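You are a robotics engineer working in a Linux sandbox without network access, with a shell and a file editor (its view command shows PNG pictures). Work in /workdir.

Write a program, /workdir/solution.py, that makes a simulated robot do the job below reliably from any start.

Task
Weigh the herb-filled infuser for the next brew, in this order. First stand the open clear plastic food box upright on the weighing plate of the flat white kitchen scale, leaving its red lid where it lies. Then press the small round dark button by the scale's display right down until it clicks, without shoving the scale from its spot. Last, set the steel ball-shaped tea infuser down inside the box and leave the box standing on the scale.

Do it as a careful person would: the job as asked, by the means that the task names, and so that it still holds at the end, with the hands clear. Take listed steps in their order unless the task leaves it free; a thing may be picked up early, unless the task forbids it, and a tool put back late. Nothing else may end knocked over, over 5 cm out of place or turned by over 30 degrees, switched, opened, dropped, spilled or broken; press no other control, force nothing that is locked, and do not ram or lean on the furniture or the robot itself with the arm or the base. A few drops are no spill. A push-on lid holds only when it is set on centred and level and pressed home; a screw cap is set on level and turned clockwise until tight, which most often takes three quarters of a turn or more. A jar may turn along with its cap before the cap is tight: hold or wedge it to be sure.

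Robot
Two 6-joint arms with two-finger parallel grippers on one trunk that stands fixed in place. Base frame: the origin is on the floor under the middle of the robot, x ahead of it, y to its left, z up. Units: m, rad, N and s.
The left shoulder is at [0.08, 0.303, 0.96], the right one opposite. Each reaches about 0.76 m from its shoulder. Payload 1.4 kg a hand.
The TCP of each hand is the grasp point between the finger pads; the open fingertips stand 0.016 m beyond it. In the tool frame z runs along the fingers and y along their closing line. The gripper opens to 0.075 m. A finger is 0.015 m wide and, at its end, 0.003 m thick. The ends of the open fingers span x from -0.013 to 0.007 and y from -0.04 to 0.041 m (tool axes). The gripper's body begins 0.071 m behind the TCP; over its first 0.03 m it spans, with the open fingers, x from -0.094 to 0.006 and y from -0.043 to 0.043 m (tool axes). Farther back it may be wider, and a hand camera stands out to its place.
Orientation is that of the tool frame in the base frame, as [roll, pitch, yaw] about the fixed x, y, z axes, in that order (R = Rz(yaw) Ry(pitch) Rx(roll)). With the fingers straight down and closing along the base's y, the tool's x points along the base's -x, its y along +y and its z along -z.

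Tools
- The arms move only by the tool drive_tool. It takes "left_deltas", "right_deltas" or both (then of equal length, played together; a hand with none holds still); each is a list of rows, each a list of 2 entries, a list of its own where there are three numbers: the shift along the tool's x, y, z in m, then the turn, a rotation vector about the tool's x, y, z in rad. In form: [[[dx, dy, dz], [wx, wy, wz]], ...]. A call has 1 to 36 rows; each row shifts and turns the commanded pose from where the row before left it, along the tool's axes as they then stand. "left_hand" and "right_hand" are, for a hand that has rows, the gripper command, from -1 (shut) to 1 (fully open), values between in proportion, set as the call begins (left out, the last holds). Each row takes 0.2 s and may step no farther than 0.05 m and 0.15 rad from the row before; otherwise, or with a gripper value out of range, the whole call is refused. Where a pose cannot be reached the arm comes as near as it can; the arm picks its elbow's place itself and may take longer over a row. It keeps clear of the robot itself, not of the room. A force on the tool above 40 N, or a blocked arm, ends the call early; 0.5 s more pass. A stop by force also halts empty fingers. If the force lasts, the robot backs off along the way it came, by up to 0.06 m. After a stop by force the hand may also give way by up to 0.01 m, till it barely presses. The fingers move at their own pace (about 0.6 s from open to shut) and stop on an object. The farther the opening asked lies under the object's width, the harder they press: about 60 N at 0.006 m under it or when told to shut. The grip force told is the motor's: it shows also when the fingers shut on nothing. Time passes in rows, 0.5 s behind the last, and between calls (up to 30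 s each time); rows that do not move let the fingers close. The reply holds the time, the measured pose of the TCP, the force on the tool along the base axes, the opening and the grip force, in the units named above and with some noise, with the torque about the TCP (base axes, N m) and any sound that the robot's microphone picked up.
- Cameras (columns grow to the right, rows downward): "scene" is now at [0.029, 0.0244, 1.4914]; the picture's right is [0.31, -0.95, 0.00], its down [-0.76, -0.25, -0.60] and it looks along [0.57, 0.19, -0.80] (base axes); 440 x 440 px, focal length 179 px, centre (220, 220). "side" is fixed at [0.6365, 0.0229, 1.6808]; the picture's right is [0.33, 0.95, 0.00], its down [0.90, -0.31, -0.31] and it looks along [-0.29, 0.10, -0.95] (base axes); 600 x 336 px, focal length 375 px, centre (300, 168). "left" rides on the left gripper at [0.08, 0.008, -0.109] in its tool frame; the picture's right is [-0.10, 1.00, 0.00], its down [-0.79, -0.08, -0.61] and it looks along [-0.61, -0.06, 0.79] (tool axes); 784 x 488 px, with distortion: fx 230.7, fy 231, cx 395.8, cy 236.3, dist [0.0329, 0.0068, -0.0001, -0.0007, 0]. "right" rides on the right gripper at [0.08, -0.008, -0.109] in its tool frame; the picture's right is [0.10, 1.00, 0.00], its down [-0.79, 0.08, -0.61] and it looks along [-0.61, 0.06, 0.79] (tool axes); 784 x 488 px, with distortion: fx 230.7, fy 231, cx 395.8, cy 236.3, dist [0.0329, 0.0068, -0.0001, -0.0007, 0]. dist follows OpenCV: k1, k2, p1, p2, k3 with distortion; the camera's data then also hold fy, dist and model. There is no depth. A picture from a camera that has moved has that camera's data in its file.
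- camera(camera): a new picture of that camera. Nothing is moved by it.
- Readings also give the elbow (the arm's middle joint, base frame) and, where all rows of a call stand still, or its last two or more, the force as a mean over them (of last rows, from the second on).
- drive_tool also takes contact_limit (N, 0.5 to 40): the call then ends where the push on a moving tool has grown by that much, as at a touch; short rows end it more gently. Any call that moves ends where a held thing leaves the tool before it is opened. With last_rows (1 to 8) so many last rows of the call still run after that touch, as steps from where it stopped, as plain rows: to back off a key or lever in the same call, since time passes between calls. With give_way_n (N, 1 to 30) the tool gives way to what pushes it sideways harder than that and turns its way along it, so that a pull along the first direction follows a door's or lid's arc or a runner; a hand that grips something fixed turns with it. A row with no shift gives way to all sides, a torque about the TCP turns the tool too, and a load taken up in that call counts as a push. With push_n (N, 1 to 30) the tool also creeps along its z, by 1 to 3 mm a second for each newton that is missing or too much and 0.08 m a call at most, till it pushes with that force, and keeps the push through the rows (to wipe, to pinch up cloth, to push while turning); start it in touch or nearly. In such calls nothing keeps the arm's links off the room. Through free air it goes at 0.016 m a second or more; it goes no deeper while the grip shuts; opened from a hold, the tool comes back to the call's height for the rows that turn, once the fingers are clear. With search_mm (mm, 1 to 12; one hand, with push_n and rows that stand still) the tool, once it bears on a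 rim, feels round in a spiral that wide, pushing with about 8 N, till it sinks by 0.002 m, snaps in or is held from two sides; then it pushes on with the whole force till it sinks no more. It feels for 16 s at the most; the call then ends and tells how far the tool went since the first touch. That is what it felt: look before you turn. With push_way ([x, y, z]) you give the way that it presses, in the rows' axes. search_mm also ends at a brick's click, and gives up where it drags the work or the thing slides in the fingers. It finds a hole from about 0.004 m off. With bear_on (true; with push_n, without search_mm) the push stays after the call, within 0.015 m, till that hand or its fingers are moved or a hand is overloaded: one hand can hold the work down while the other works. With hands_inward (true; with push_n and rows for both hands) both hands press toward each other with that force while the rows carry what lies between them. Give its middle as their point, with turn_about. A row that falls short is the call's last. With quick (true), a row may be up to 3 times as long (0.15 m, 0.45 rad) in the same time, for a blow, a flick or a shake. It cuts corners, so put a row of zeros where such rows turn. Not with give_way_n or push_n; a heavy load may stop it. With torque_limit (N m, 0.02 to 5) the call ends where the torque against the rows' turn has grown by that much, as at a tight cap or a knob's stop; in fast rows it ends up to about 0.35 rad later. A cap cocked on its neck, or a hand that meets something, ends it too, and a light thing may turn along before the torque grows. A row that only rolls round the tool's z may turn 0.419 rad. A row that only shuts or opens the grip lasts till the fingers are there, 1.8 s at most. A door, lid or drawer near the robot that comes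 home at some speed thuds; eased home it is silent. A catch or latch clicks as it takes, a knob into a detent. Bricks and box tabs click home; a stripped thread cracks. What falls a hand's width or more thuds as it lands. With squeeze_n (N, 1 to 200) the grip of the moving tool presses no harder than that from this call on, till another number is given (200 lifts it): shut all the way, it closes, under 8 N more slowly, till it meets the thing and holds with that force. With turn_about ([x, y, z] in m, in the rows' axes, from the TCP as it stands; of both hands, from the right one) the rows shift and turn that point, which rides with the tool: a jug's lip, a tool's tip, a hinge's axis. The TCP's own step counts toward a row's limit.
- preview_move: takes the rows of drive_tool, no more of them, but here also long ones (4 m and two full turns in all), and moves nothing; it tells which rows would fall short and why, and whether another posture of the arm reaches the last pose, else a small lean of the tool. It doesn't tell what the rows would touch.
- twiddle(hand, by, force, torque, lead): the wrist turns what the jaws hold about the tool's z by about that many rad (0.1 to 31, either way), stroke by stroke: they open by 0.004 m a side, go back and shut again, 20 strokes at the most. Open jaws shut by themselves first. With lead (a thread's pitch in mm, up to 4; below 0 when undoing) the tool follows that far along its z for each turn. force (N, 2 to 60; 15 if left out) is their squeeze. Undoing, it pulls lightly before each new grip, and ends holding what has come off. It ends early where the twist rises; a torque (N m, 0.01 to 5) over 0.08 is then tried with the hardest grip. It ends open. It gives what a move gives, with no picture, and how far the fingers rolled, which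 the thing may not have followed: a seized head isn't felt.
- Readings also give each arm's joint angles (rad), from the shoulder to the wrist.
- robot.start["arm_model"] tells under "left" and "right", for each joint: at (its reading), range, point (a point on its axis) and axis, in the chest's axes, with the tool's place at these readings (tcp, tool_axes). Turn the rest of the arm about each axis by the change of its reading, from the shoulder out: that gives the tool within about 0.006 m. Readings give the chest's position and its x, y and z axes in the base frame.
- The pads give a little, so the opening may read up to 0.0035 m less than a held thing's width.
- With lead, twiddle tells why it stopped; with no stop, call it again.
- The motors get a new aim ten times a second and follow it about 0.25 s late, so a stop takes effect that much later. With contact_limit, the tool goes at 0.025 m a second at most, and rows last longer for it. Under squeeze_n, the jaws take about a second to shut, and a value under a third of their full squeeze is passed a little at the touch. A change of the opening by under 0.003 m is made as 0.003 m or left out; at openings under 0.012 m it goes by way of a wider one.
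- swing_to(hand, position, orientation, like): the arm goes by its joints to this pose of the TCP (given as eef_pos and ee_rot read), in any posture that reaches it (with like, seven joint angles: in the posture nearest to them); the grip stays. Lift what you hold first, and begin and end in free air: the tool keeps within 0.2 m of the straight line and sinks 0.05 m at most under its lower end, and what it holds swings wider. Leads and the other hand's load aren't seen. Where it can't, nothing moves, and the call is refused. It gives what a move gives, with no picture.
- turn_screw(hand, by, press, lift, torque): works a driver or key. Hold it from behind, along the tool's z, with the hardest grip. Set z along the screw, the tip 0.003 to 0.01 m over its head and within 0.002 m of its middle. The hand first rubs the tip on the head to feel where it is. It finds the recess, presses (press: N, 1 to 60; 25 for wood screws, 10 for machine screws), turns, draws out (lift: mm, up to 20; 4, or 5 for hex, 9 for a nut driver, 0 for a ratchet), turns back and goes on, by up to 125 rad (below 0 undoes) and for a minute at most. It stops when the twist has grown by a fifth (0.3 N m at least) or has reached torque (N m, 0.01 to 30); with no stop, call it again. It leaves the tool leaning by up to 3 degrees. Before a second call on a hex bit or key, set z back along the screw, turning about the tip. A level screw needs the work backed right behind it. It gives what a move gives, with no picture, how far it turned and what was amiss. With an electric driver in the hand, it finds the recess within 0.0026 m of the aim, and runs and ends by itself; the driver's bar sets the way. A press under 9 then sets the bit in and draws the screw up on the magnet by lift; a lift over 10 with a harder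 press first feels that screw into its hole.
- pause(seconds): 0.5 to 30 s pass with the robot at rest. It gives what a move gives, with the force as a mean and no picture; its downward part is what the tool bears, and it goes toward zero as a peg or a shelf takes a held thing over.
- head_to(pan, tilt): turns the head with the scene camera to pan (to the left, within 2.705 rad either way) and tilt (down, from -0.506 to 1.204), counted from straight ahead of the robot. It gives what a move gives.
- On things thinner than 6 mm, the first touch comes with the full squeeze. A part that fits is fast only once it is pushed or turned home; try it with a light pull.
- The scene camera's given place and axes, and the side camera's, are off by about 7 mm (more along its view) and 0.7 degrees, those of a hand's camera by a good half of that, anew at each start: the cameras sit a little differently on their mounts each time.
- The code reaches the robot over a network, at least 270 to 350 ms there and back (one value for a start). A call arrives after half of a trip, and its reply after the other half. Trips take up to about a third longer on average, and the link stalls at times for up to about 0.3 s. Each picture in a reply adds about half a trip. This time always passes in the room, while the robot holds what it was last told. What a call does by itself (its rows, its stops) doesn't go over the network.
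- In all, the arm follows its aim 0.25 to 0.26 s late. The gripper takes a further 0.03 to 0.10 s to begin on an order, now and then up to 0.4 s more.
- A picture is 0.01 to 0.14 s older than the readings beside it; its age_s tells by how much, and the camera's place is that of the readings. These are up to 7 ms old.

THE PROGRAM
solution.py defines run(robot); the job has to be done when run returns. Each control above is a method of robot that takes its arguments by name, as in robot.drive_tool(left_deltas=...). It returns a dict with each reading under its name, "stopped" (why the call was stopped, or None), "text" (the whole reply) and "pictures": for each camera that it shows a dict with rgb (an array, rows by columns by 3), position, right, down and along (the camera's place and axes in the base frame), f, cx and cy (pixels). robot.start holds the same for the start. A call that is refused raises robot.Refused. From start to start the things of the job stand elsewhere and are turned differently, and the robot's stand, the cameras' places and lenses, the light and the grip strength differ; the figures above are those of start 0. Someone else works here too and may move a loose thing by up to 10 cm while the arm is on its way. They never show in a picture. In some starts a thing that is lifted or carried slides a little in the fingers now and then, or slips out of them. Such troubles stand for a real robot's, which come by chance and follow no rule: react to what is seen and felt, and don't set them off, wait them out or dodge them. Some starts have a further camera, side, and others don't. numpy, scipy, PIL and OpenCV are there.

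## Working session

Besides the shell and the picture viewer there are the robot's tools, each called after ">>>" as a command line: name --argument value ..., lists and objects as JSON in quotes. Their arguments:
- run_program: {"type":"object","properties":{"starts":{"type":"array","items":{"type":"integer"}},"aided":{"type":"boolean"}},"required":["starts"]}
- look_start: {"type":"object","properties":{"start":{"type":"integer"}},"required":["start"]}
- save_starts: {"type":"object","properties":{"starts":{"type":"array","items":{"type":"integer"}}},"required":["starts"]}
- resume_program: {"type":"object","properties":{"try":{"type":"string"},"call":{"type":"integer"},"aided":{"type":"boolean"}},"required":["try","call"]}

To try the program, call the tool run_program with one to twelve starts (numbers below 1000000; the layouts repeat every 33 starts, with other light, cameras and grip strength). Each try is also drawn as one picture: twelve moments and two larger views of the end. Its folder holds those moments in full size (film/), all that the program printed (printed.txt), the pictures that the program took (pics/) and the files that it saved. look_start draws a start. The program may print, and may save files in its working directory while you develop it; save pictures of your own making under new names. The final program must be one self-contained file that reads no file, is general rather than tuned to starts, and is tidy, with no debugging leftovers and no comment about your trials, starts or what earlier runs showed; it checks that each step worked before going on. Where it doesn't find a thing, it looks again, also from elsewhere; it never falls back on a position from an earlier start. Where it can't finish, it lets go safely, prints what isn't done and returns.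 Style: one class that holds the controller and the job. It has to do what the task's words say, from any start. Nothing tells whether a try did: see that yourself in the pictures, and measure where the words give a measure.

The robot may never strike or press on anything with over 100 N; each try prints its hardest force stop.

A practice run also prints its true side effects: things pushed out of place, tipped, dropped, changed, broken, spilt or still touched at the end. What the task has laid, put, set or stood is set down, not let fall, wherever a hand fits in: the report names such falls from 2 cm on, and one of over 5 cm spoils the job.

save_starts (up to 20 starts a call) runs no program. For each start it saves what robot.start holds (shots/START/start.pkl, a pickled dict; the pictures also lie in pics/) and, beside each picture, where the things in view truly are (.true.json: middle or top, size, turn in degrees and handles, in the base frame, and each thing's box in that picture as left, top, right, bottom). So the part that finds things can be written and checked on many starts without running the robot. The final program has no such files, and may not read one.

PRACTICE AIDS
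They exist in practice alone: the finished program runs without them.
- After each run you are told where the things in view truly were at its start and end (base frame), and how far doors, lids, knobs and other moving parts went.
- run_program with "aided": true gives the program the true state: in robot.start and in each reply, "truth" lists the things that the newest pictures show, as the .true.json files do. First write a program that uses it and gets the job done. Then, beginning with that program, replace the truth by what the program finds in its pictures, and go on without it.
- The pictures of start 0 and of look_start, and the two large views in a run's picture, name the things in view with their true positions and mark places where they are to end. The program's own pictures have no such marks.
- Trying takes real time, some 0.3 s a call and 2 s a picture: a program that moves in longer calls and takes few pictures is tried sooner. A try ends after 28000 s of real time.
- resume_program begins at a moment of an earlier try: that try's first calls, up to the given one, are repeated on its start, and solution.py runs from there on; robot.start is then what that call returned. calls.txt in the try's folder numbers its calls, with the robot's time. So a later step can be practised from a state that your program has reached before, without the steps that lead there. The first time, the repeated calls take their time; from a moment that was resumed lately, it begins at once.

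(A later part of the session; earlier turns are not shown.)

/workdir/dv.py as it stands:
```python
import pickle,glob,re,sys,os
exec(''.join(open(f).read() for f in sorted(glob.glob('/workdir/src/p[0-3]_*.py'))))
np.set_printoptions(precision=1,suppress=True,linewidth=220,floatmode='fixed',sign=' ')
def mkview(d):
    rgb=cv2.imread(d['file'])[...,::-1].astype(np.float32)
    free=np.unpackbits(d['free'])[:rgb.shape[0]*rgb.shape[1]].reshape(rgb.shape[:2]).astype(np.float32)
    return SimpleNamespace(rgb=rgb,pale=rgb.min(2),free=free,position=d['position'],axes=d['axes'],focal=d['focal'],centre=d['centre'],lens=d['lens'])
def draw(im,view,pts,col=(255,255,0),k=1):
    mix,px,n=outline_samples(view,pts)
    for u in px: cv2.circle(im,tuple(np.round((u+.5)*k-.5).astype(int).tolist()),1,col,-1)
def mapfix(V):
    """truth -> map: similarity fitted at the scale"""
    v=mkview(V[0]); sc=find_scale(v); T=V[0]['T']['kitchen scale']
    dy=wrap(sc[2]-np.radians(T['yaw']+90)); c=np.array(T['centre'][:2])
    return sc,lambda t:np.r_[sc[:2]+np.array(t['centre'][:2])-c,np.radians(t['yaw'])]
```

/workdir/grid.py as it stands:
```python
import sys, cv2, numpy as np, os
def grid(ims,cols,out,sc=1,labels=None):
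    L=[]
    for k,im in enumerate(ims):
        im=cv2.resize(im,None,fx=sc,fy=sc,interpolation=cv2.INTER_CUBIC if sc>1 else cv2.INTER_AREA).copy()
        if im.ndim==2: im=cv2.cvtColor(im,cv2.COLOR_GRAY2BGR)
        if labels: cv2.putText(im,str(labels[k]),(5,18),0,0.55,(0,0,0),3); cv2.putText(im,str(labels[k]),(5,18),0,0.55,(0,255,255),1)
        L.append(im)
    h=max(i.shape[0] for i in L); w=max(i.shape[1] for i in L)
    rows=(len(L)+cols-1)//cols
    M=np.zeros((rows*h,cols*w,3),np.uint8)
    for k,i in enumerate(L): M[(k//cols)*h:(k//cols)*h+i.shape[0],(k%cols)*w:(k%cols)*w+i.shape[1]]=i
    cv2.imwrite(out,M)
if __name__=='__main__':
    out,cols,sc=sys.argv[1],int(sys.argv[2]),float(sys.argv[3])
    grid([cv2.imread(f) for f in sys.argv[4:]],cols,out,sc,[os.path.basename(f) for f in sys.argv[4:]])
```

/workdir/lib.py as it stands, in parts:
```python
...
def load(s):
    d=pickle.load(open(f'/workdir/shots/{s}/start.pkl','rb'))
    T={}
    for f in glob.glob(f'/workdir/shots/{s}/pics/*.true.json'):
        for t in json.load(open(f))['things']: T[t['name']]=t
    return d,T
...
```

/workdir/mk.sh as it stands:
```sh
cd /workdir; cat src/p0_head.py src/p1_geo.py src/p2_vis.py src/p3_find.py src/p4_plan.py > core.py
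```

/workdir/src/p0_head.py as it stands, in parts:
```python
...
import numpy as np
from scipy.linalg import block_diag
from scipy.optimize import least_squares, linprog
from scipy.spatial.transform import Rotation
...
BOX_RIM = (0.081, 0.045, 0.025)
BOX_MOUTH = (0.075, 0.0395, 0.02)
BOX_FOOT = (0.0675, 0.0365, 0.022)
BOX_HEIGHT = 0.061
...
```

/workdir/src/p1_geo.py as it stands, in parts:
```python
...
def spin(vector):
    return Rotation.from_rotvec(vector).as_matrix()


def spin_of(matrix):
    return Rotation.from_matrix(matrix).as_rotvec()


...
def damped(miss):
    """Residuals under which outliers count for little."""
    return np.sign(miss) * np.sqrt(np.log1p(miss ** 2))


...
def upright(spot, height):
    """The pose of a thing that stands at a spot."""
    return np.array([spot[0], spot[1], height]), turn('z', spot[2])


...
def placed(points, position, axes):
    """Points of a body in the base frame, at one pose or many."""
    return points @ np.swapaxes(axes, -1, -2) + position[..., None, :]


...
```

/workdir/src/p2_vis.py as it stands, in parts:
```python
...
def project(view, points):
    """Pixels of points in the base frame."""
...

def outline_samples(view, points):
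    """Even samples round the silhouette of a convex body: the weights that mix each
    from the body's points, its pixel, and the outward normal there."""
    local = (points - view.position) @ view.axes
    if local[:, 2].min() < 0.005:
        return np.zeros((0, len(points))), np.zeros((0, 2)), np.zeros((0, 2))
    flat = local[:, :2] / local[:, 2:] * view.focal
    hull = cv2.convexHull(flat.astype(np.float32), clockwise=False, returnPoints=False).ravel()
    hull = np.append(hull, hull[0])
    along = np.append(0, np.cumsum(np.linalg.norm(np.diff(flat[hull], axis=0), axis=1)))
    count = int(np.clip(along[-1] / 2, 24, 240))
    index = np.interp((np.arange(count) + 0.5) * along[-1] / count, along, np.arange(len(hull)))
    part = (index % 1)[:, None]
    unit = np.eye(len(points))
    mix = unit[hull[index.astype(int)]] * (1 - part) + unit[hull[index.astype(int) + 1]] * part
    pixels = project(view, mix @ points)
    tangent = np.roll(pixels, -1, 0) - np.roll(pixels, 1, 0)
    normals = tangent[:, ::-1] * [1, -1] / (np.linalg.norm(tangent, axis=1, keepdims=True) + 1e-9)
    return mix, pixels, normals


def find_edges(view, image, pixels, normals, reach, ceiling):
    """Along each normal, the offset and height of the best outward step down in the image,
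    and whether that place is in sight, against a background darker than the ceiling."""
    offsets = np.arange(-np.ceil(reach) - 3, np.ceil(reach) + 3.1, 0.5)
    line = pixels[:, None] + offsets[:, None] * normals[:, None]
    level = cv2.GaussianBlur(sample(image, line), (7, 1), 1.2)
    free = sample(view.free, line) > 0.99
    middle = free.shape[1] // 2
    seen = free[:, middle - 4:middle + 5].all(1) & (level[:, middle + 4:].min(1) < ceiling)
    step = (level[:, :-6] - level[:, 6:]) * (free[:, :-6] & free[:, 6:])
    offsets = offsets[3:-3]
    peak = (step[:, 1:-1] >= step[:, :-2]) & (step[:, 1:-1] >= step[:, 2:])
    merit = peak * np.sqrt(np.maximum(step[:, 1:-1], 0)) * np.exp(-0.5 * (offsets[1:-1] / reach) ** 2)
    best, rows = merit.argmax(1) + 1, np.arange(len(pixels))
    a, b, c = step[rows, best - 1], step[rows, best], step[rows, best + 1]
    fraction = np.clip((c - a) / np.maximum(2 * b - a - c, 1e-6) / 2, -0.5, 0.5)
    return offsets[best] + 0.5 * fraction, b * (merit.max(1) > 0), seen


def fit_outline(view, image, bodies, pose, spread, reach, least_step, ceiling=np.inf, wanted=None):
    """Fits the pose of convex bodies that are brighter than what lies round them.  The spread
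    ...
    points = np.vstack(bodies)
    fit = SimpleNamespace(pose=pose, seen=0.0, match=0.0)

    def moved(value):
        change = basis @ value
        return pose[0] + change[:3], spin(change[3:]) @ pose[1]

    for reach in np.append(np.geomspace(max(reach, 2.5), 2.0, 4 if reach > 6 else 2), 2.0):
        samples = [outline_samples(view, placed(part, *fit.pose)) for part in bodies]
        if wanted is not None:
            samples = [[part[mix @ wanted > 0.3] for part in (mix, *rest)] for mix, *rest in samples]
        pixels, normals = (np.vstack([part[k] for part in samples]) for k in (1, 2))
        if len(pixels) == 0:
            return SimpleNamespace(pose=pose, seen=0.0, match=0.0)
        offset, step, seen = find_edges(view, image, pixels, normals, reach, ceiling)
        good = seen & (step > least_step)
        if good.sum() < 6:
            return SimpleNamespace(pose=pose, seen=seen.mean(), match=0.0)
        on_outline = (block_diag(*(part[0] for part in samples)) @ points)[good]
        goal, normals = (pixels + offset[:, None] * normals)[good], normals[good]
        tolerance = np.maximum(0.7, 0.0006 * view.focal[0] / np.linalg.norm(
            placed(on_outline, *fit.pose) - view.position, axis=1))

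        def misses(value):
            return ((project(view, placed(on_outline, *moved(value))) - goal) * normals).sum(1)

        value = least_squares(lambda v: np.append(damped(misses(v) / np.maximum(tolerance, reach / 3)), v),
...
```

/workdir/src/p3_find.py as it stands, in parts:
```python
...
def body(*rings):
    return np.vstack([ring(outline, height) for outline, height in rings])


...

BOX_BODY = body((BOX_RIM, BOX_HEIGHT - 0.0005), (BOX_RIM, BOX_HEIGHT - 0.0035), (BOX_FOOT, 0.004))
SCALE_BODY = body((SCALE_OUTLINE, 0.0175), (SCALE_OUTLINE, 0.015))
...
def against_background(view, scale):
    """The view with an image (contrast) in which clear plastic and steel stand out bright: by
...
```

View /workdir/v/a.png

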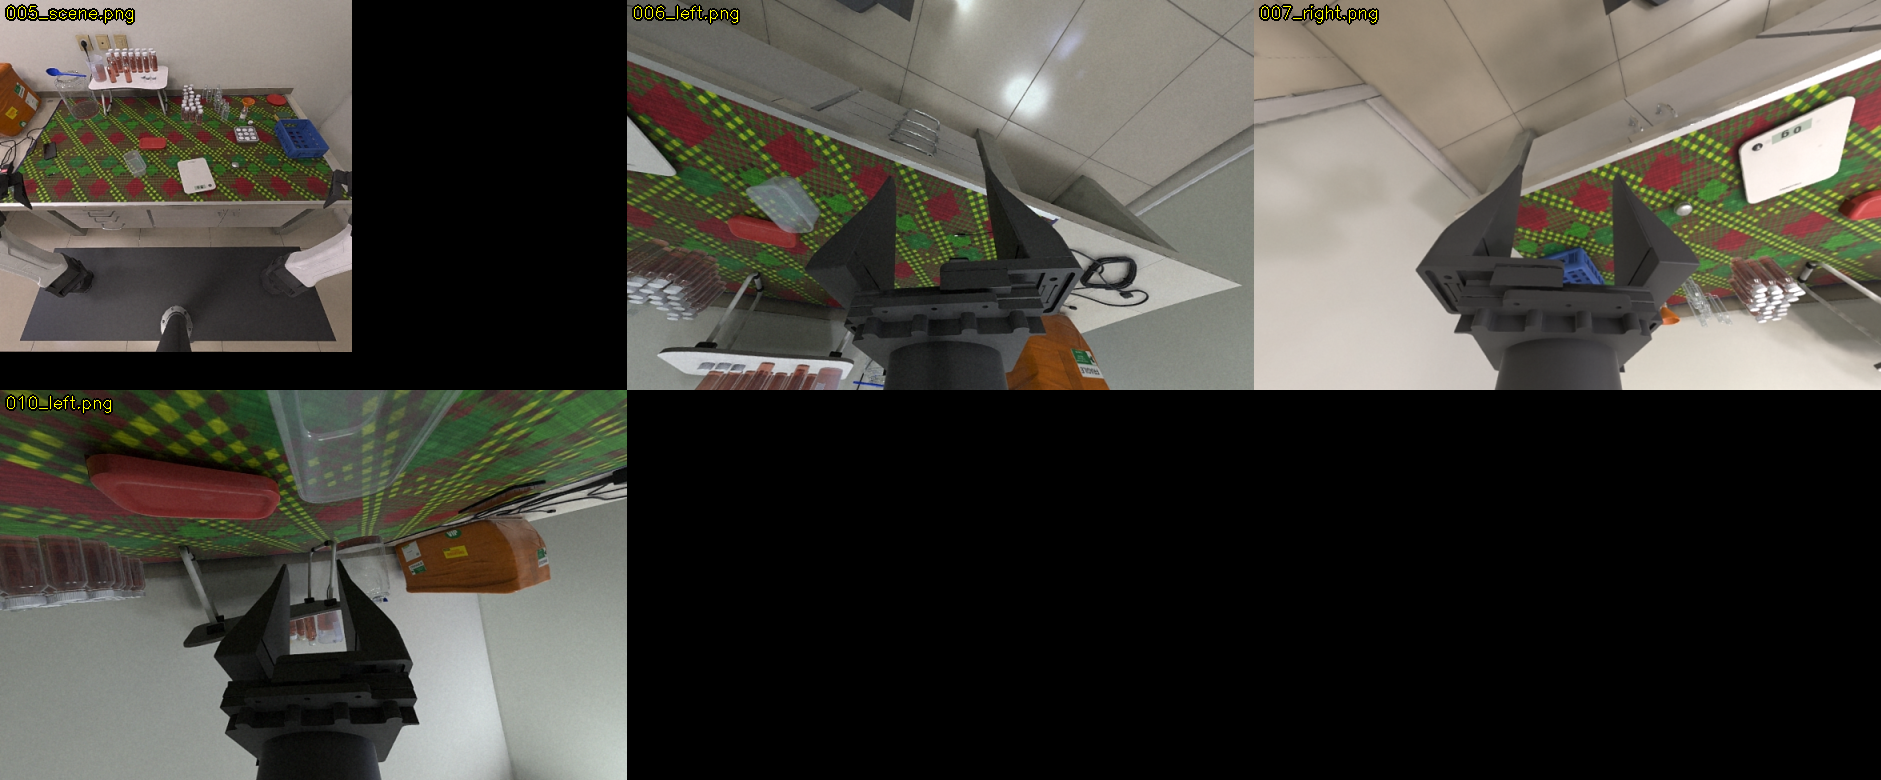

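```bash
cd /workdir; cat > t_sil.py <<'EOF'
from dv import *
from grid import grid
ims=[];lab=[]
for f,i in [('v/006_start3.pkl',3),('v/006_start6.pkl',2),('v/006_start15.pkl',1),('v/006_start11.pkl',20),('v/006_start1.pkl',13),('v/006_start3.pkl',24)]:
    V=pickle.load(open(f,'rb')); sc,fix=mapfix(V); d=V[i]; v=mkview(d); a=against_background(v,sc)
    t=d['T']['food box']; p0=upright(fix(t),t['centre'][2]-.030)
    im=cv2.cvtColor(np.clip(a.contrast*250+40,0,255).astype(np.uint8),cv2.COLOR_GRAY2BGR)
    draw(im,v,placed(BOX_BODY,*p0),(0,255,255))
    ims.append(im);lab.append(f+str(i))
grid(ims,2,'v/a.png',1.0,lab)
print(t)
EOF
python3 t_sil.py
```

```text
{'name': 'food box', 'centre': [0.594, -0.11, 0.75], 'size': [0.162, 0.09, 0.061], 'yaw': 119.0, 'tilt': 0, 'foot_top_z': [0.72, 0.781]}
```

View /workdir/v/a.png

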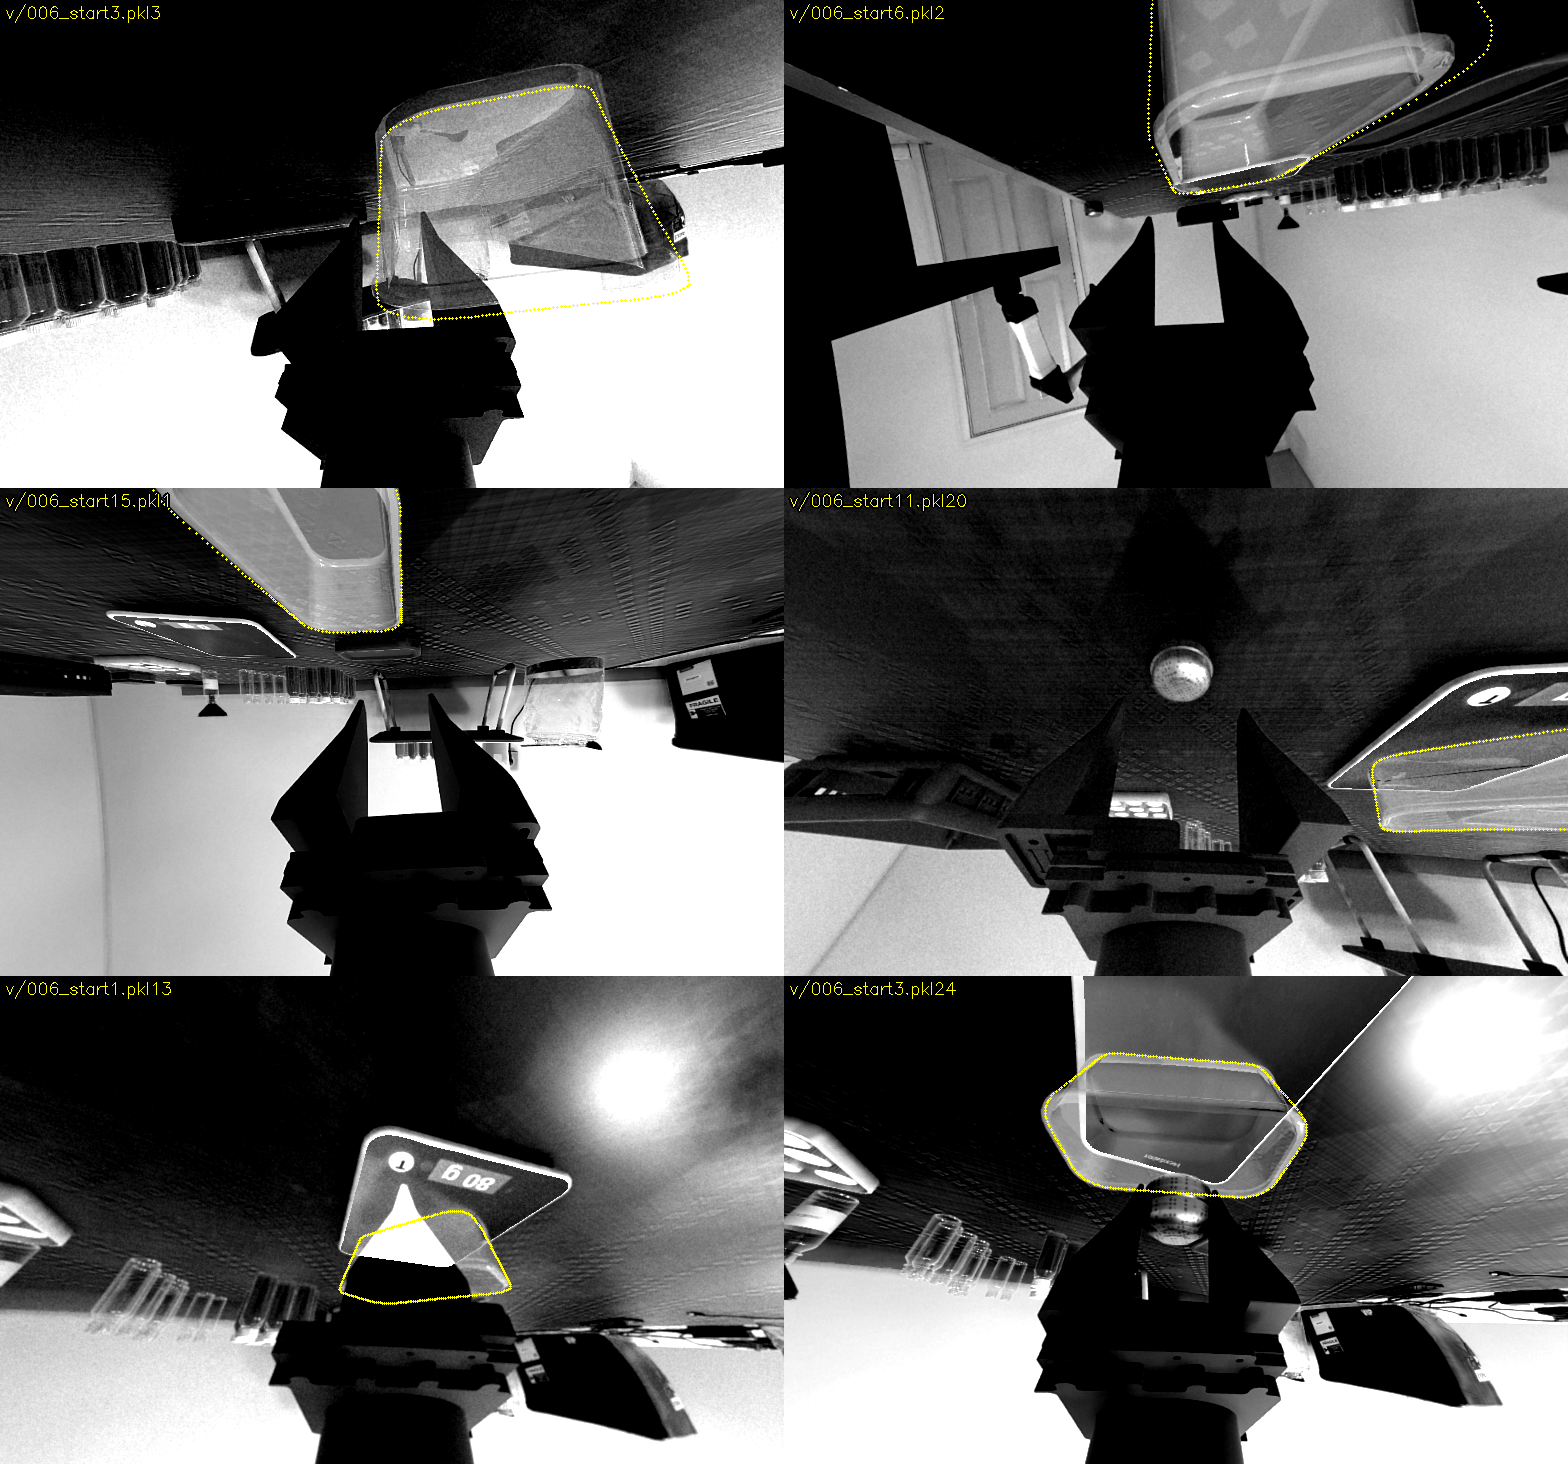

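```bash
cd /workdir; python3 - <<'EOF'
import re
s=open('src/p2_vis.py').read()
old=s[s.index('def outline_samples'):s.index('def find_edges')]
new='''def outline_samples(view, bodies):
    """Even samples round the silhouette of convex bodies: the weights that mix each
    from the bodies' points, its pixel, and the outward normal there."""
    points = np.vstack(bodies)
    local = (points - view.position) @ view.axes
    if local[:, 2].min() < 0.005:
        return np.zeros((0, len(points))), np.zeros((0, 2)), np.zeros((0, 2))
    flat = (local[:, :2] / local[:, 2:] * view.focal).astype(np.float32)
    hulls = [part[cv2.convexHull(flat[part], clockwise=False, returnPoints=False).ravel()]
             for part in np.split(np.arange(len(points)), np.cumsum([len(part) for part in bodies])[:-1])]
    unit = np.eye(len(points))
    samples = []
    for hull in hulls:
        closed = np.append(hull, hull[0])
        along = np.append(0, np.cumsum(np.linalg.norm(np.diff(flat[closed], axis=0), axis=1)))
        count = int(np.clip(along[-1] / 2, 24, 240))
        index = np.interp((np.arange(count) + 0.5) * along[-1] / count, along, np.arange(len(closed)))
        part = (index % 1)[:, None]
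        mix = unit[closed[index.astype(int)]] * (1 - part) + unit[closed[index.astype(int) + 1]] * part
        pixels = project(view, mix @ points)
        tangent = np.roll(pixels, -1, 0) - np.roll(pixels, 1, 0)
        normals = tangent[:, ::-1] * [1, -1] / (np.linalg.norm(tangent, axis=1, keepdims=True) + 1e-9)
        outer = [all(cv2.pointPolygonTest(flat[other], place, False) < 0 for other in hulls if other is not hull)
                 for place in (mix @ points - view.position) @ view.axes
                 for place in [(place[:2] / place[2] * view.focal).tolist()]]
        samples.append((mix[outer], pixels[outer], normals[outer]))
    return [np.vstack(parts) for parts in zip(*samples)]


'''
s=s.replace(old,new)
s=s.replace('''        samples = [outline_samples(view, placed(part, *fit.pose)) for part in bodies]
        if wanted is not None:
            samples = [[part[mix @ wanted > 0.3] for part in (mix, *rest)] for mix, *rest in samples]
        pixels, normals = (np.vstack([part[k] for part in samples]) for k in (1, 2))
''','''        samples = outline_samples(view, [placed(part, *fit.pose) for part in bodies])
        mix, pixels, normals = samples if wanted is None else (part[samples[0] @ wanted > 0.3] for part in samples)
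''')
s=s.replace("on_outline = (block_diag(*(part[0] for part in samples)) @ points)[good]","on_outline = mix[good] @ points")
open('src/p2_vis.py','w').write(s)
s=open('src/p0_head.py').read().replace('from scipy.linalg import block_diag\n','')
open('src/p0_head.py','w').write(s)
s=open('dv.py').read().replace('outline_samples(view,pts)','outline_samples(view,pts if isinstance(pts,list) else [pts])')
open('dv.py','w').write(s)
EOF
cat > t_shape4.py <<'EOF'
from dv import *
from grid import grid
data=[]
for f in sorted(glob.glob('v/006*.pkl')):
    V=pickle.load(open(f,'rb')); sc,fix=mapfix(V)
    for i,d in enumerate(V):
        t=d['T'].get('food box')
        if t is None or d['cam']=='scene' or t['tilt']>0: continue
        if i not in (1,2,3,9,10,12,24,25,28): continue
        v=mkview(d); a=against_background(v,sc); del a.rgb, a.pale
        data.append([f[6:-4]+' %d'%i,a,upright(fix(t),t['centre'][2]-.030)])
print(len(data))
def model(q):
    q=q/1000
    rim=body((q[0:3],q[3]),(q[0:3]-q[13],q[4]))
    wall=body((q[5:8],0.056),(q[8:11],q[11]),(q[8:11]-q[12],0.0))
    return [wall,rim]
q0=np.array([81,45,25,55,60.5, 76,40.5,20, 69,37,16,5,4,0.5]);q=q0.copy()
for it in range(7):
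    B=model(q); pts=np.vstack(B); obs=[]; ms=[]
    for e in data:
        name,a,p0=e[:3]
        start=p0 if len(e)==3 or it<3 else e[3]
        reach=.008*a.focal[0]/np.linalg.norm(p0[0]-a.position)
        fit=fit_outline(a,a.contrast,B,start,[.008,.008,.004,.02,.02,.05],reach*(1 if start is p0 else .4),.05,.62)
        e[3:]=[fit.pose]; ms.append(fit.match if fit.seen>.2 else np.nan)
        if fit.seen<.2 or fit.match<.45: continue
        mix,px,n=outline_samples(a,[placed(b,*fit.pose) for b in B])
        off,step,seen=find_edges(a,a.contrast,px,n,5,.62); g=seen&(step>.05)
        dist=np.linalg.norm(placed(mix[g]@pts,*fit.pose)-a.position,axis=1)
        obs.append((a,fit.pose,p0,mix[g],(px+off[:,None]*n)[g],n[g],np.maximum(.7,.0006*a.focal[0]/dist)))
    print(it,'match',np.nanmean(ms).round(3),np.nanpercentile(ms,[10,50,90])*100,len(obs),q)
    from scipy.sparse import lil_matrix
    def res(x):
        P=np.vstack(model(x[:14])); r=[(x[:14]-q0)/2*3]
        for k,(a,pose,p0,mix,goal,n,tol) in enumerate(obs):
            c=x[14+6*k:20+6*k]/1000; p=pose[0]+c[:3]; R=spin(c[3:]*10)@pose[1]
            r.append(damped(((project(a,placed(mix@P,p,R))-goal)*n).sum(1)/tol)); r.append(np.r_[(p-p0[0])/[.004,.004,.002],spin_of(R@p0[1].T)/[.01,.01,.03]]*2)
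        return np.concatenate(r)
    x0=np.r_[q,np.zeros(6*len(obs))]; S=lil_matrix((len(res(x0)),len(x0)),dtype=int); S[:,:14]=1; j=14
    for k,o in enumerate(obs): S[j:j+len(o[3])+6,14+6*k:20+6*k]=1; j+=len(o[3])+6
    q=least_squares(res,x0,jac_sparsity=S,max_nfev=15).x[:14]
print(q)
ims=[];lab=[]
for e,m in sorted(zip(data,ms),key=lambda z:z[1] if z[1]==z[1] else 9)[:9]:
    a=e[1]; im=cv2.cvtColor(np.clip(a.contrast*250+40,0,255).astype(np.uint8),cv2.COLOR_GRAY2BGR); im[a.free<.5,1:]=0
    draw(im,a,[placed(b,*e[3]) for b in B],(0,255,255)); ims.append(im); lab.append(e[0]+' %.2f'%m)
grid(ims,3,'v/a.png',.8,lab)
EOF
time python3 t_shape4.py
```

```text
54
0 match 0.811 [ 50.7  86.6  99.1] 49 [ 81.0  45.0  25.0  55.0  60.5  76.0  40.5  20.0  69.0  37.0  16.0   5.0   4.0   0.5]
1 match 0.815 [ 51.9  87.1  98.8] 49 [ 80.7  45.1  25.2  55.2  60.3  75.7  41.1  19.8  69.6  37.0  17.2   4.7   3.0   0.1]
2 match 0.827 [ 45.1  91.2  99.2] 48 [ 80.7  45.0  25.2  55.2  60.2  75.9  40.9  20.1  71.2  36.9  20.0   4.5   2.7   0.0]
3 match 0.844 [ 44.9  94.8  99.9] 48 [ 80.8  45.1  25.2  54.9  59.8  75.9  41.1  20.1  72.5  36.9  22.1   3.8   2.1   0.0]
4 match 0.845 [  45.1   94.9  100.0] 48 [ 80.8  45.1  25.2  55.0  59.8  75.9  41.1  20.2  72.5  36.9  22.2   3.9   2.2   0.1]
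5 match 0.844 [ 45.6  95.3  99.9] 48 [ 80.9  45.2  25.3  55.1  59.8  75.8  41.0  20.0  72.5  36.9  22.2   3.9   2.2   0.1]
6 match 0.847 [ 46.2  95.1  99.9] 48 [ 80.9  45.1  25.2  55.2  59.8  75.9  41.1  20.2  72.5  36.9  22.2   3.9   2.2   0.1]
[ 80.8  45.1  25.2  55.2  59.9  75.8  41.1  20.1  72.5  36.9  22.2   4.0   2.2   0.1]
real	0m32.486s
user	0m32.424s
sys	0m0.220s
```

View /workdir/v/a.png

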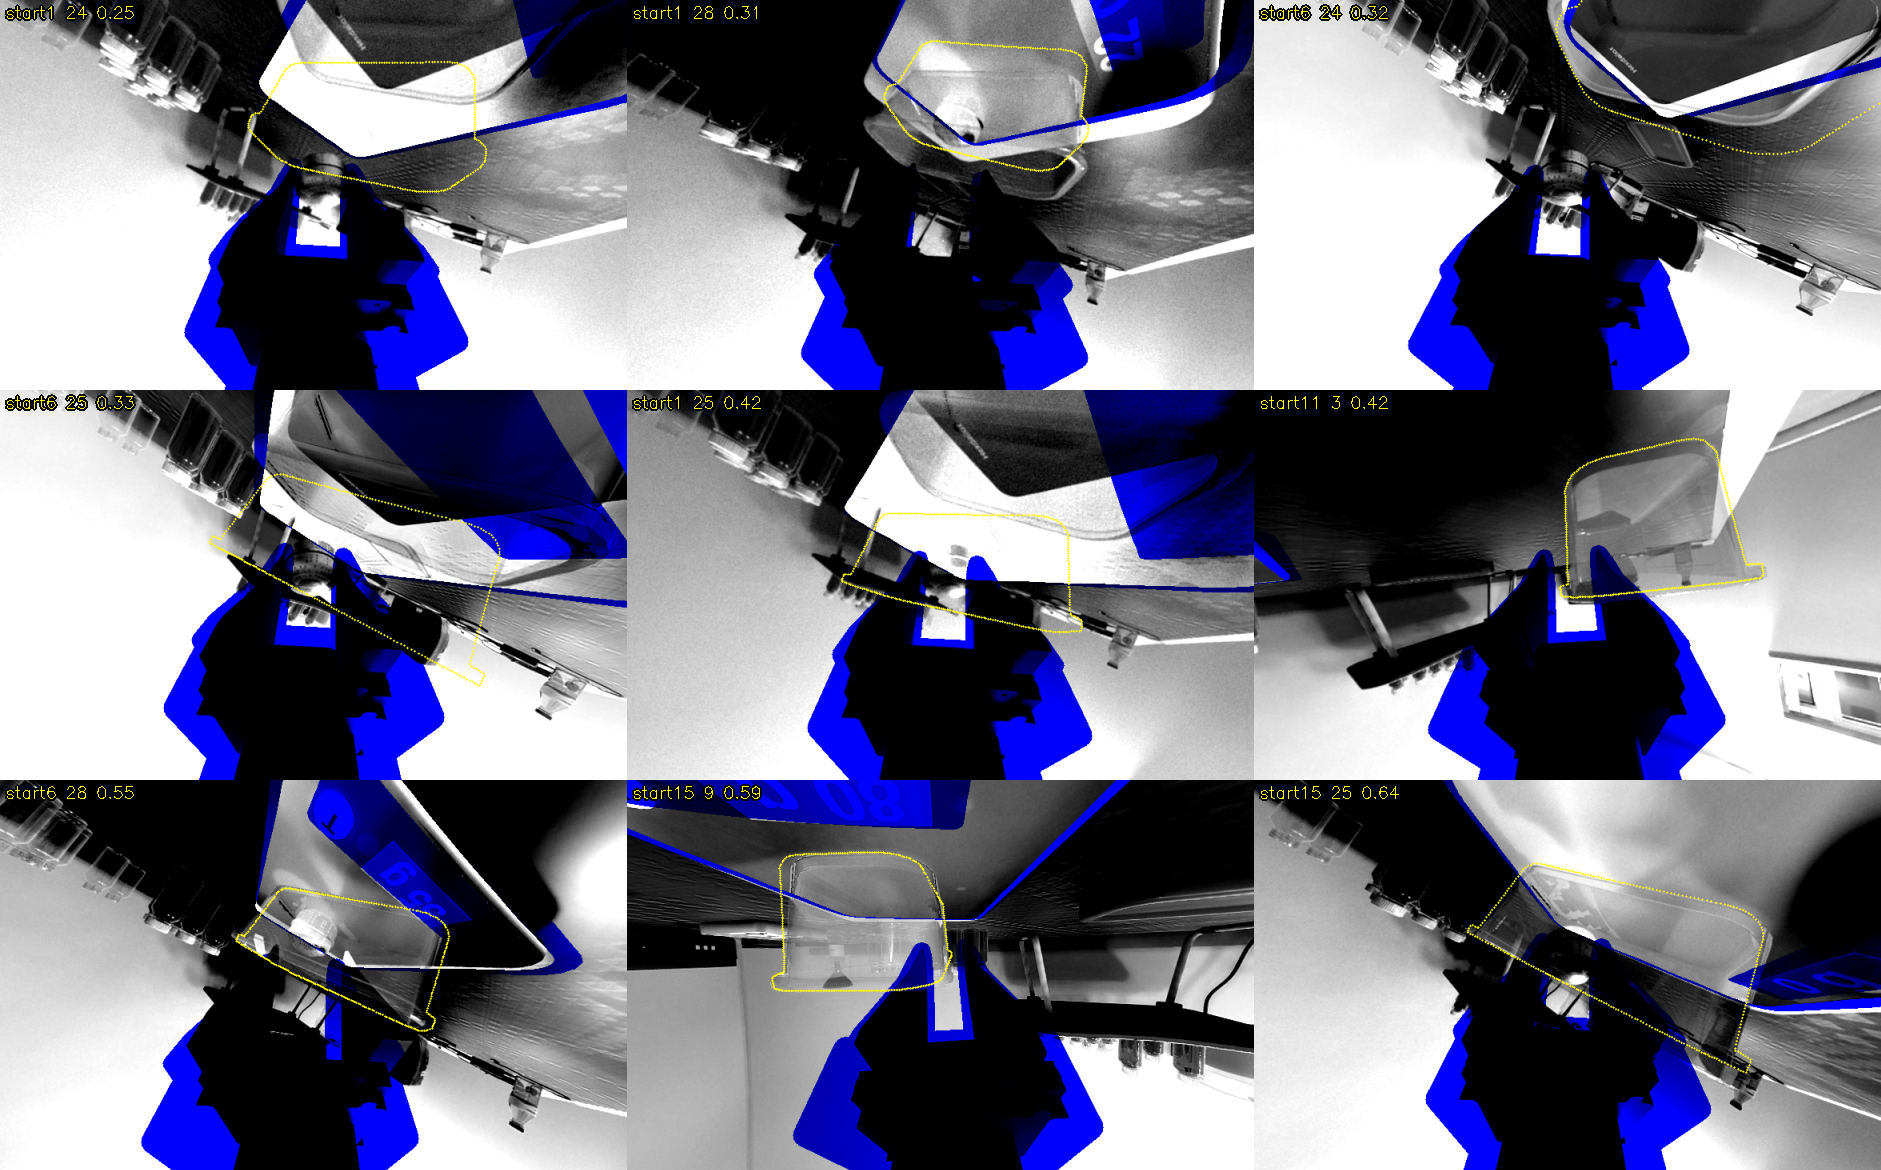

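```bash
cd /workdir; python3 - <<'EOF'
s=open('src/p0_head.py').read()
s=s.replace("BOX_FOOT = (0.0675, 0.0365, 0.022)","BOX_WAIST = (0.076, 0.041, 0.02)\nBOX_FOOT = (0.0725, 0.037, 0.022)\nBOX_SOLE = (0.07, 0.035, 0.02)")
open('src/p0_head.py','w').write(s)
s=open('src/p3_find.py').read()
s=s.replace("BOX_BODY = body((BOX_RIM, BOX_HEIGHT - 0.0005), (BOX_RIM, BOX_HEIGHT - 0.0035), (BOX_FOOT, 0.004))","BOX_BODIES = [body((BOX_RIM, 0.06), (BOX_RIM, 0.055)), body((BOX_WAIST, 0.056), (BOX_FOOT, 0.004), (BOX_SOLE, 0.0))]")
open('src/p3_find.py','w').write(s)
EOF
cat > t_ball0.py <<'EOF'
from dv import *
from grid import grid
ims=[];lab=[]
for idx in (0,29,19,28):
  for f in sorted(glob.glob('v/006*.pkl')):
    V=pickle.load(open(f,'rb')); sc,fix=mapfix(V); d=V[min(idx,len(V)-1)]; v=mkview(d); a=against_background(v,sc)
    t=[t for n,t in d['T'].items() if 'infuser' in n]
    if not t: ims+=[np.zeros((150,300,3),np.uint8)]; lab.append(''); continue
    t=t[0]; c=np.r_[fix({**t,'yaw':0})[:2],t['centre'][2]]
    u=project(v,c[None])[0]; r=.06*v.focal[0]/np.linalg.norm(c-v.position)
    M=np.array([[2*r/150,0,u[0]-r],[0,2*r/150,u[1]-r]])
    w=lambda im:cv2.warpAffine(im,M,(150,150),flags=cv2.INTER_CUBIC|cv2.WARP_INVERSE_MAP)
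    ims.append(np.hstack([w(v.rgb[...,::-1].astype(np.uint8)),w(cv2.cvtColor(np.clip(a.contrast*150+40,0,255).astype(np.uint8),cv2.COLOR_GRAY2BGR))])); lab.append(f[11:-4]+' %d'%idx)
grid(ims,6,'v/a.png',1,lab); print(t)
EOF
python3 t_ball0.py
```

```text
{'name': 'steel tea infuser', 'centre': [0.659, -0.16, 0.721], 'size': [0.045, 0.045, 0.037], 'yaw': 58.0, 'tilt': 0, 'foot_top_z': [0.702, 0.739]}
```

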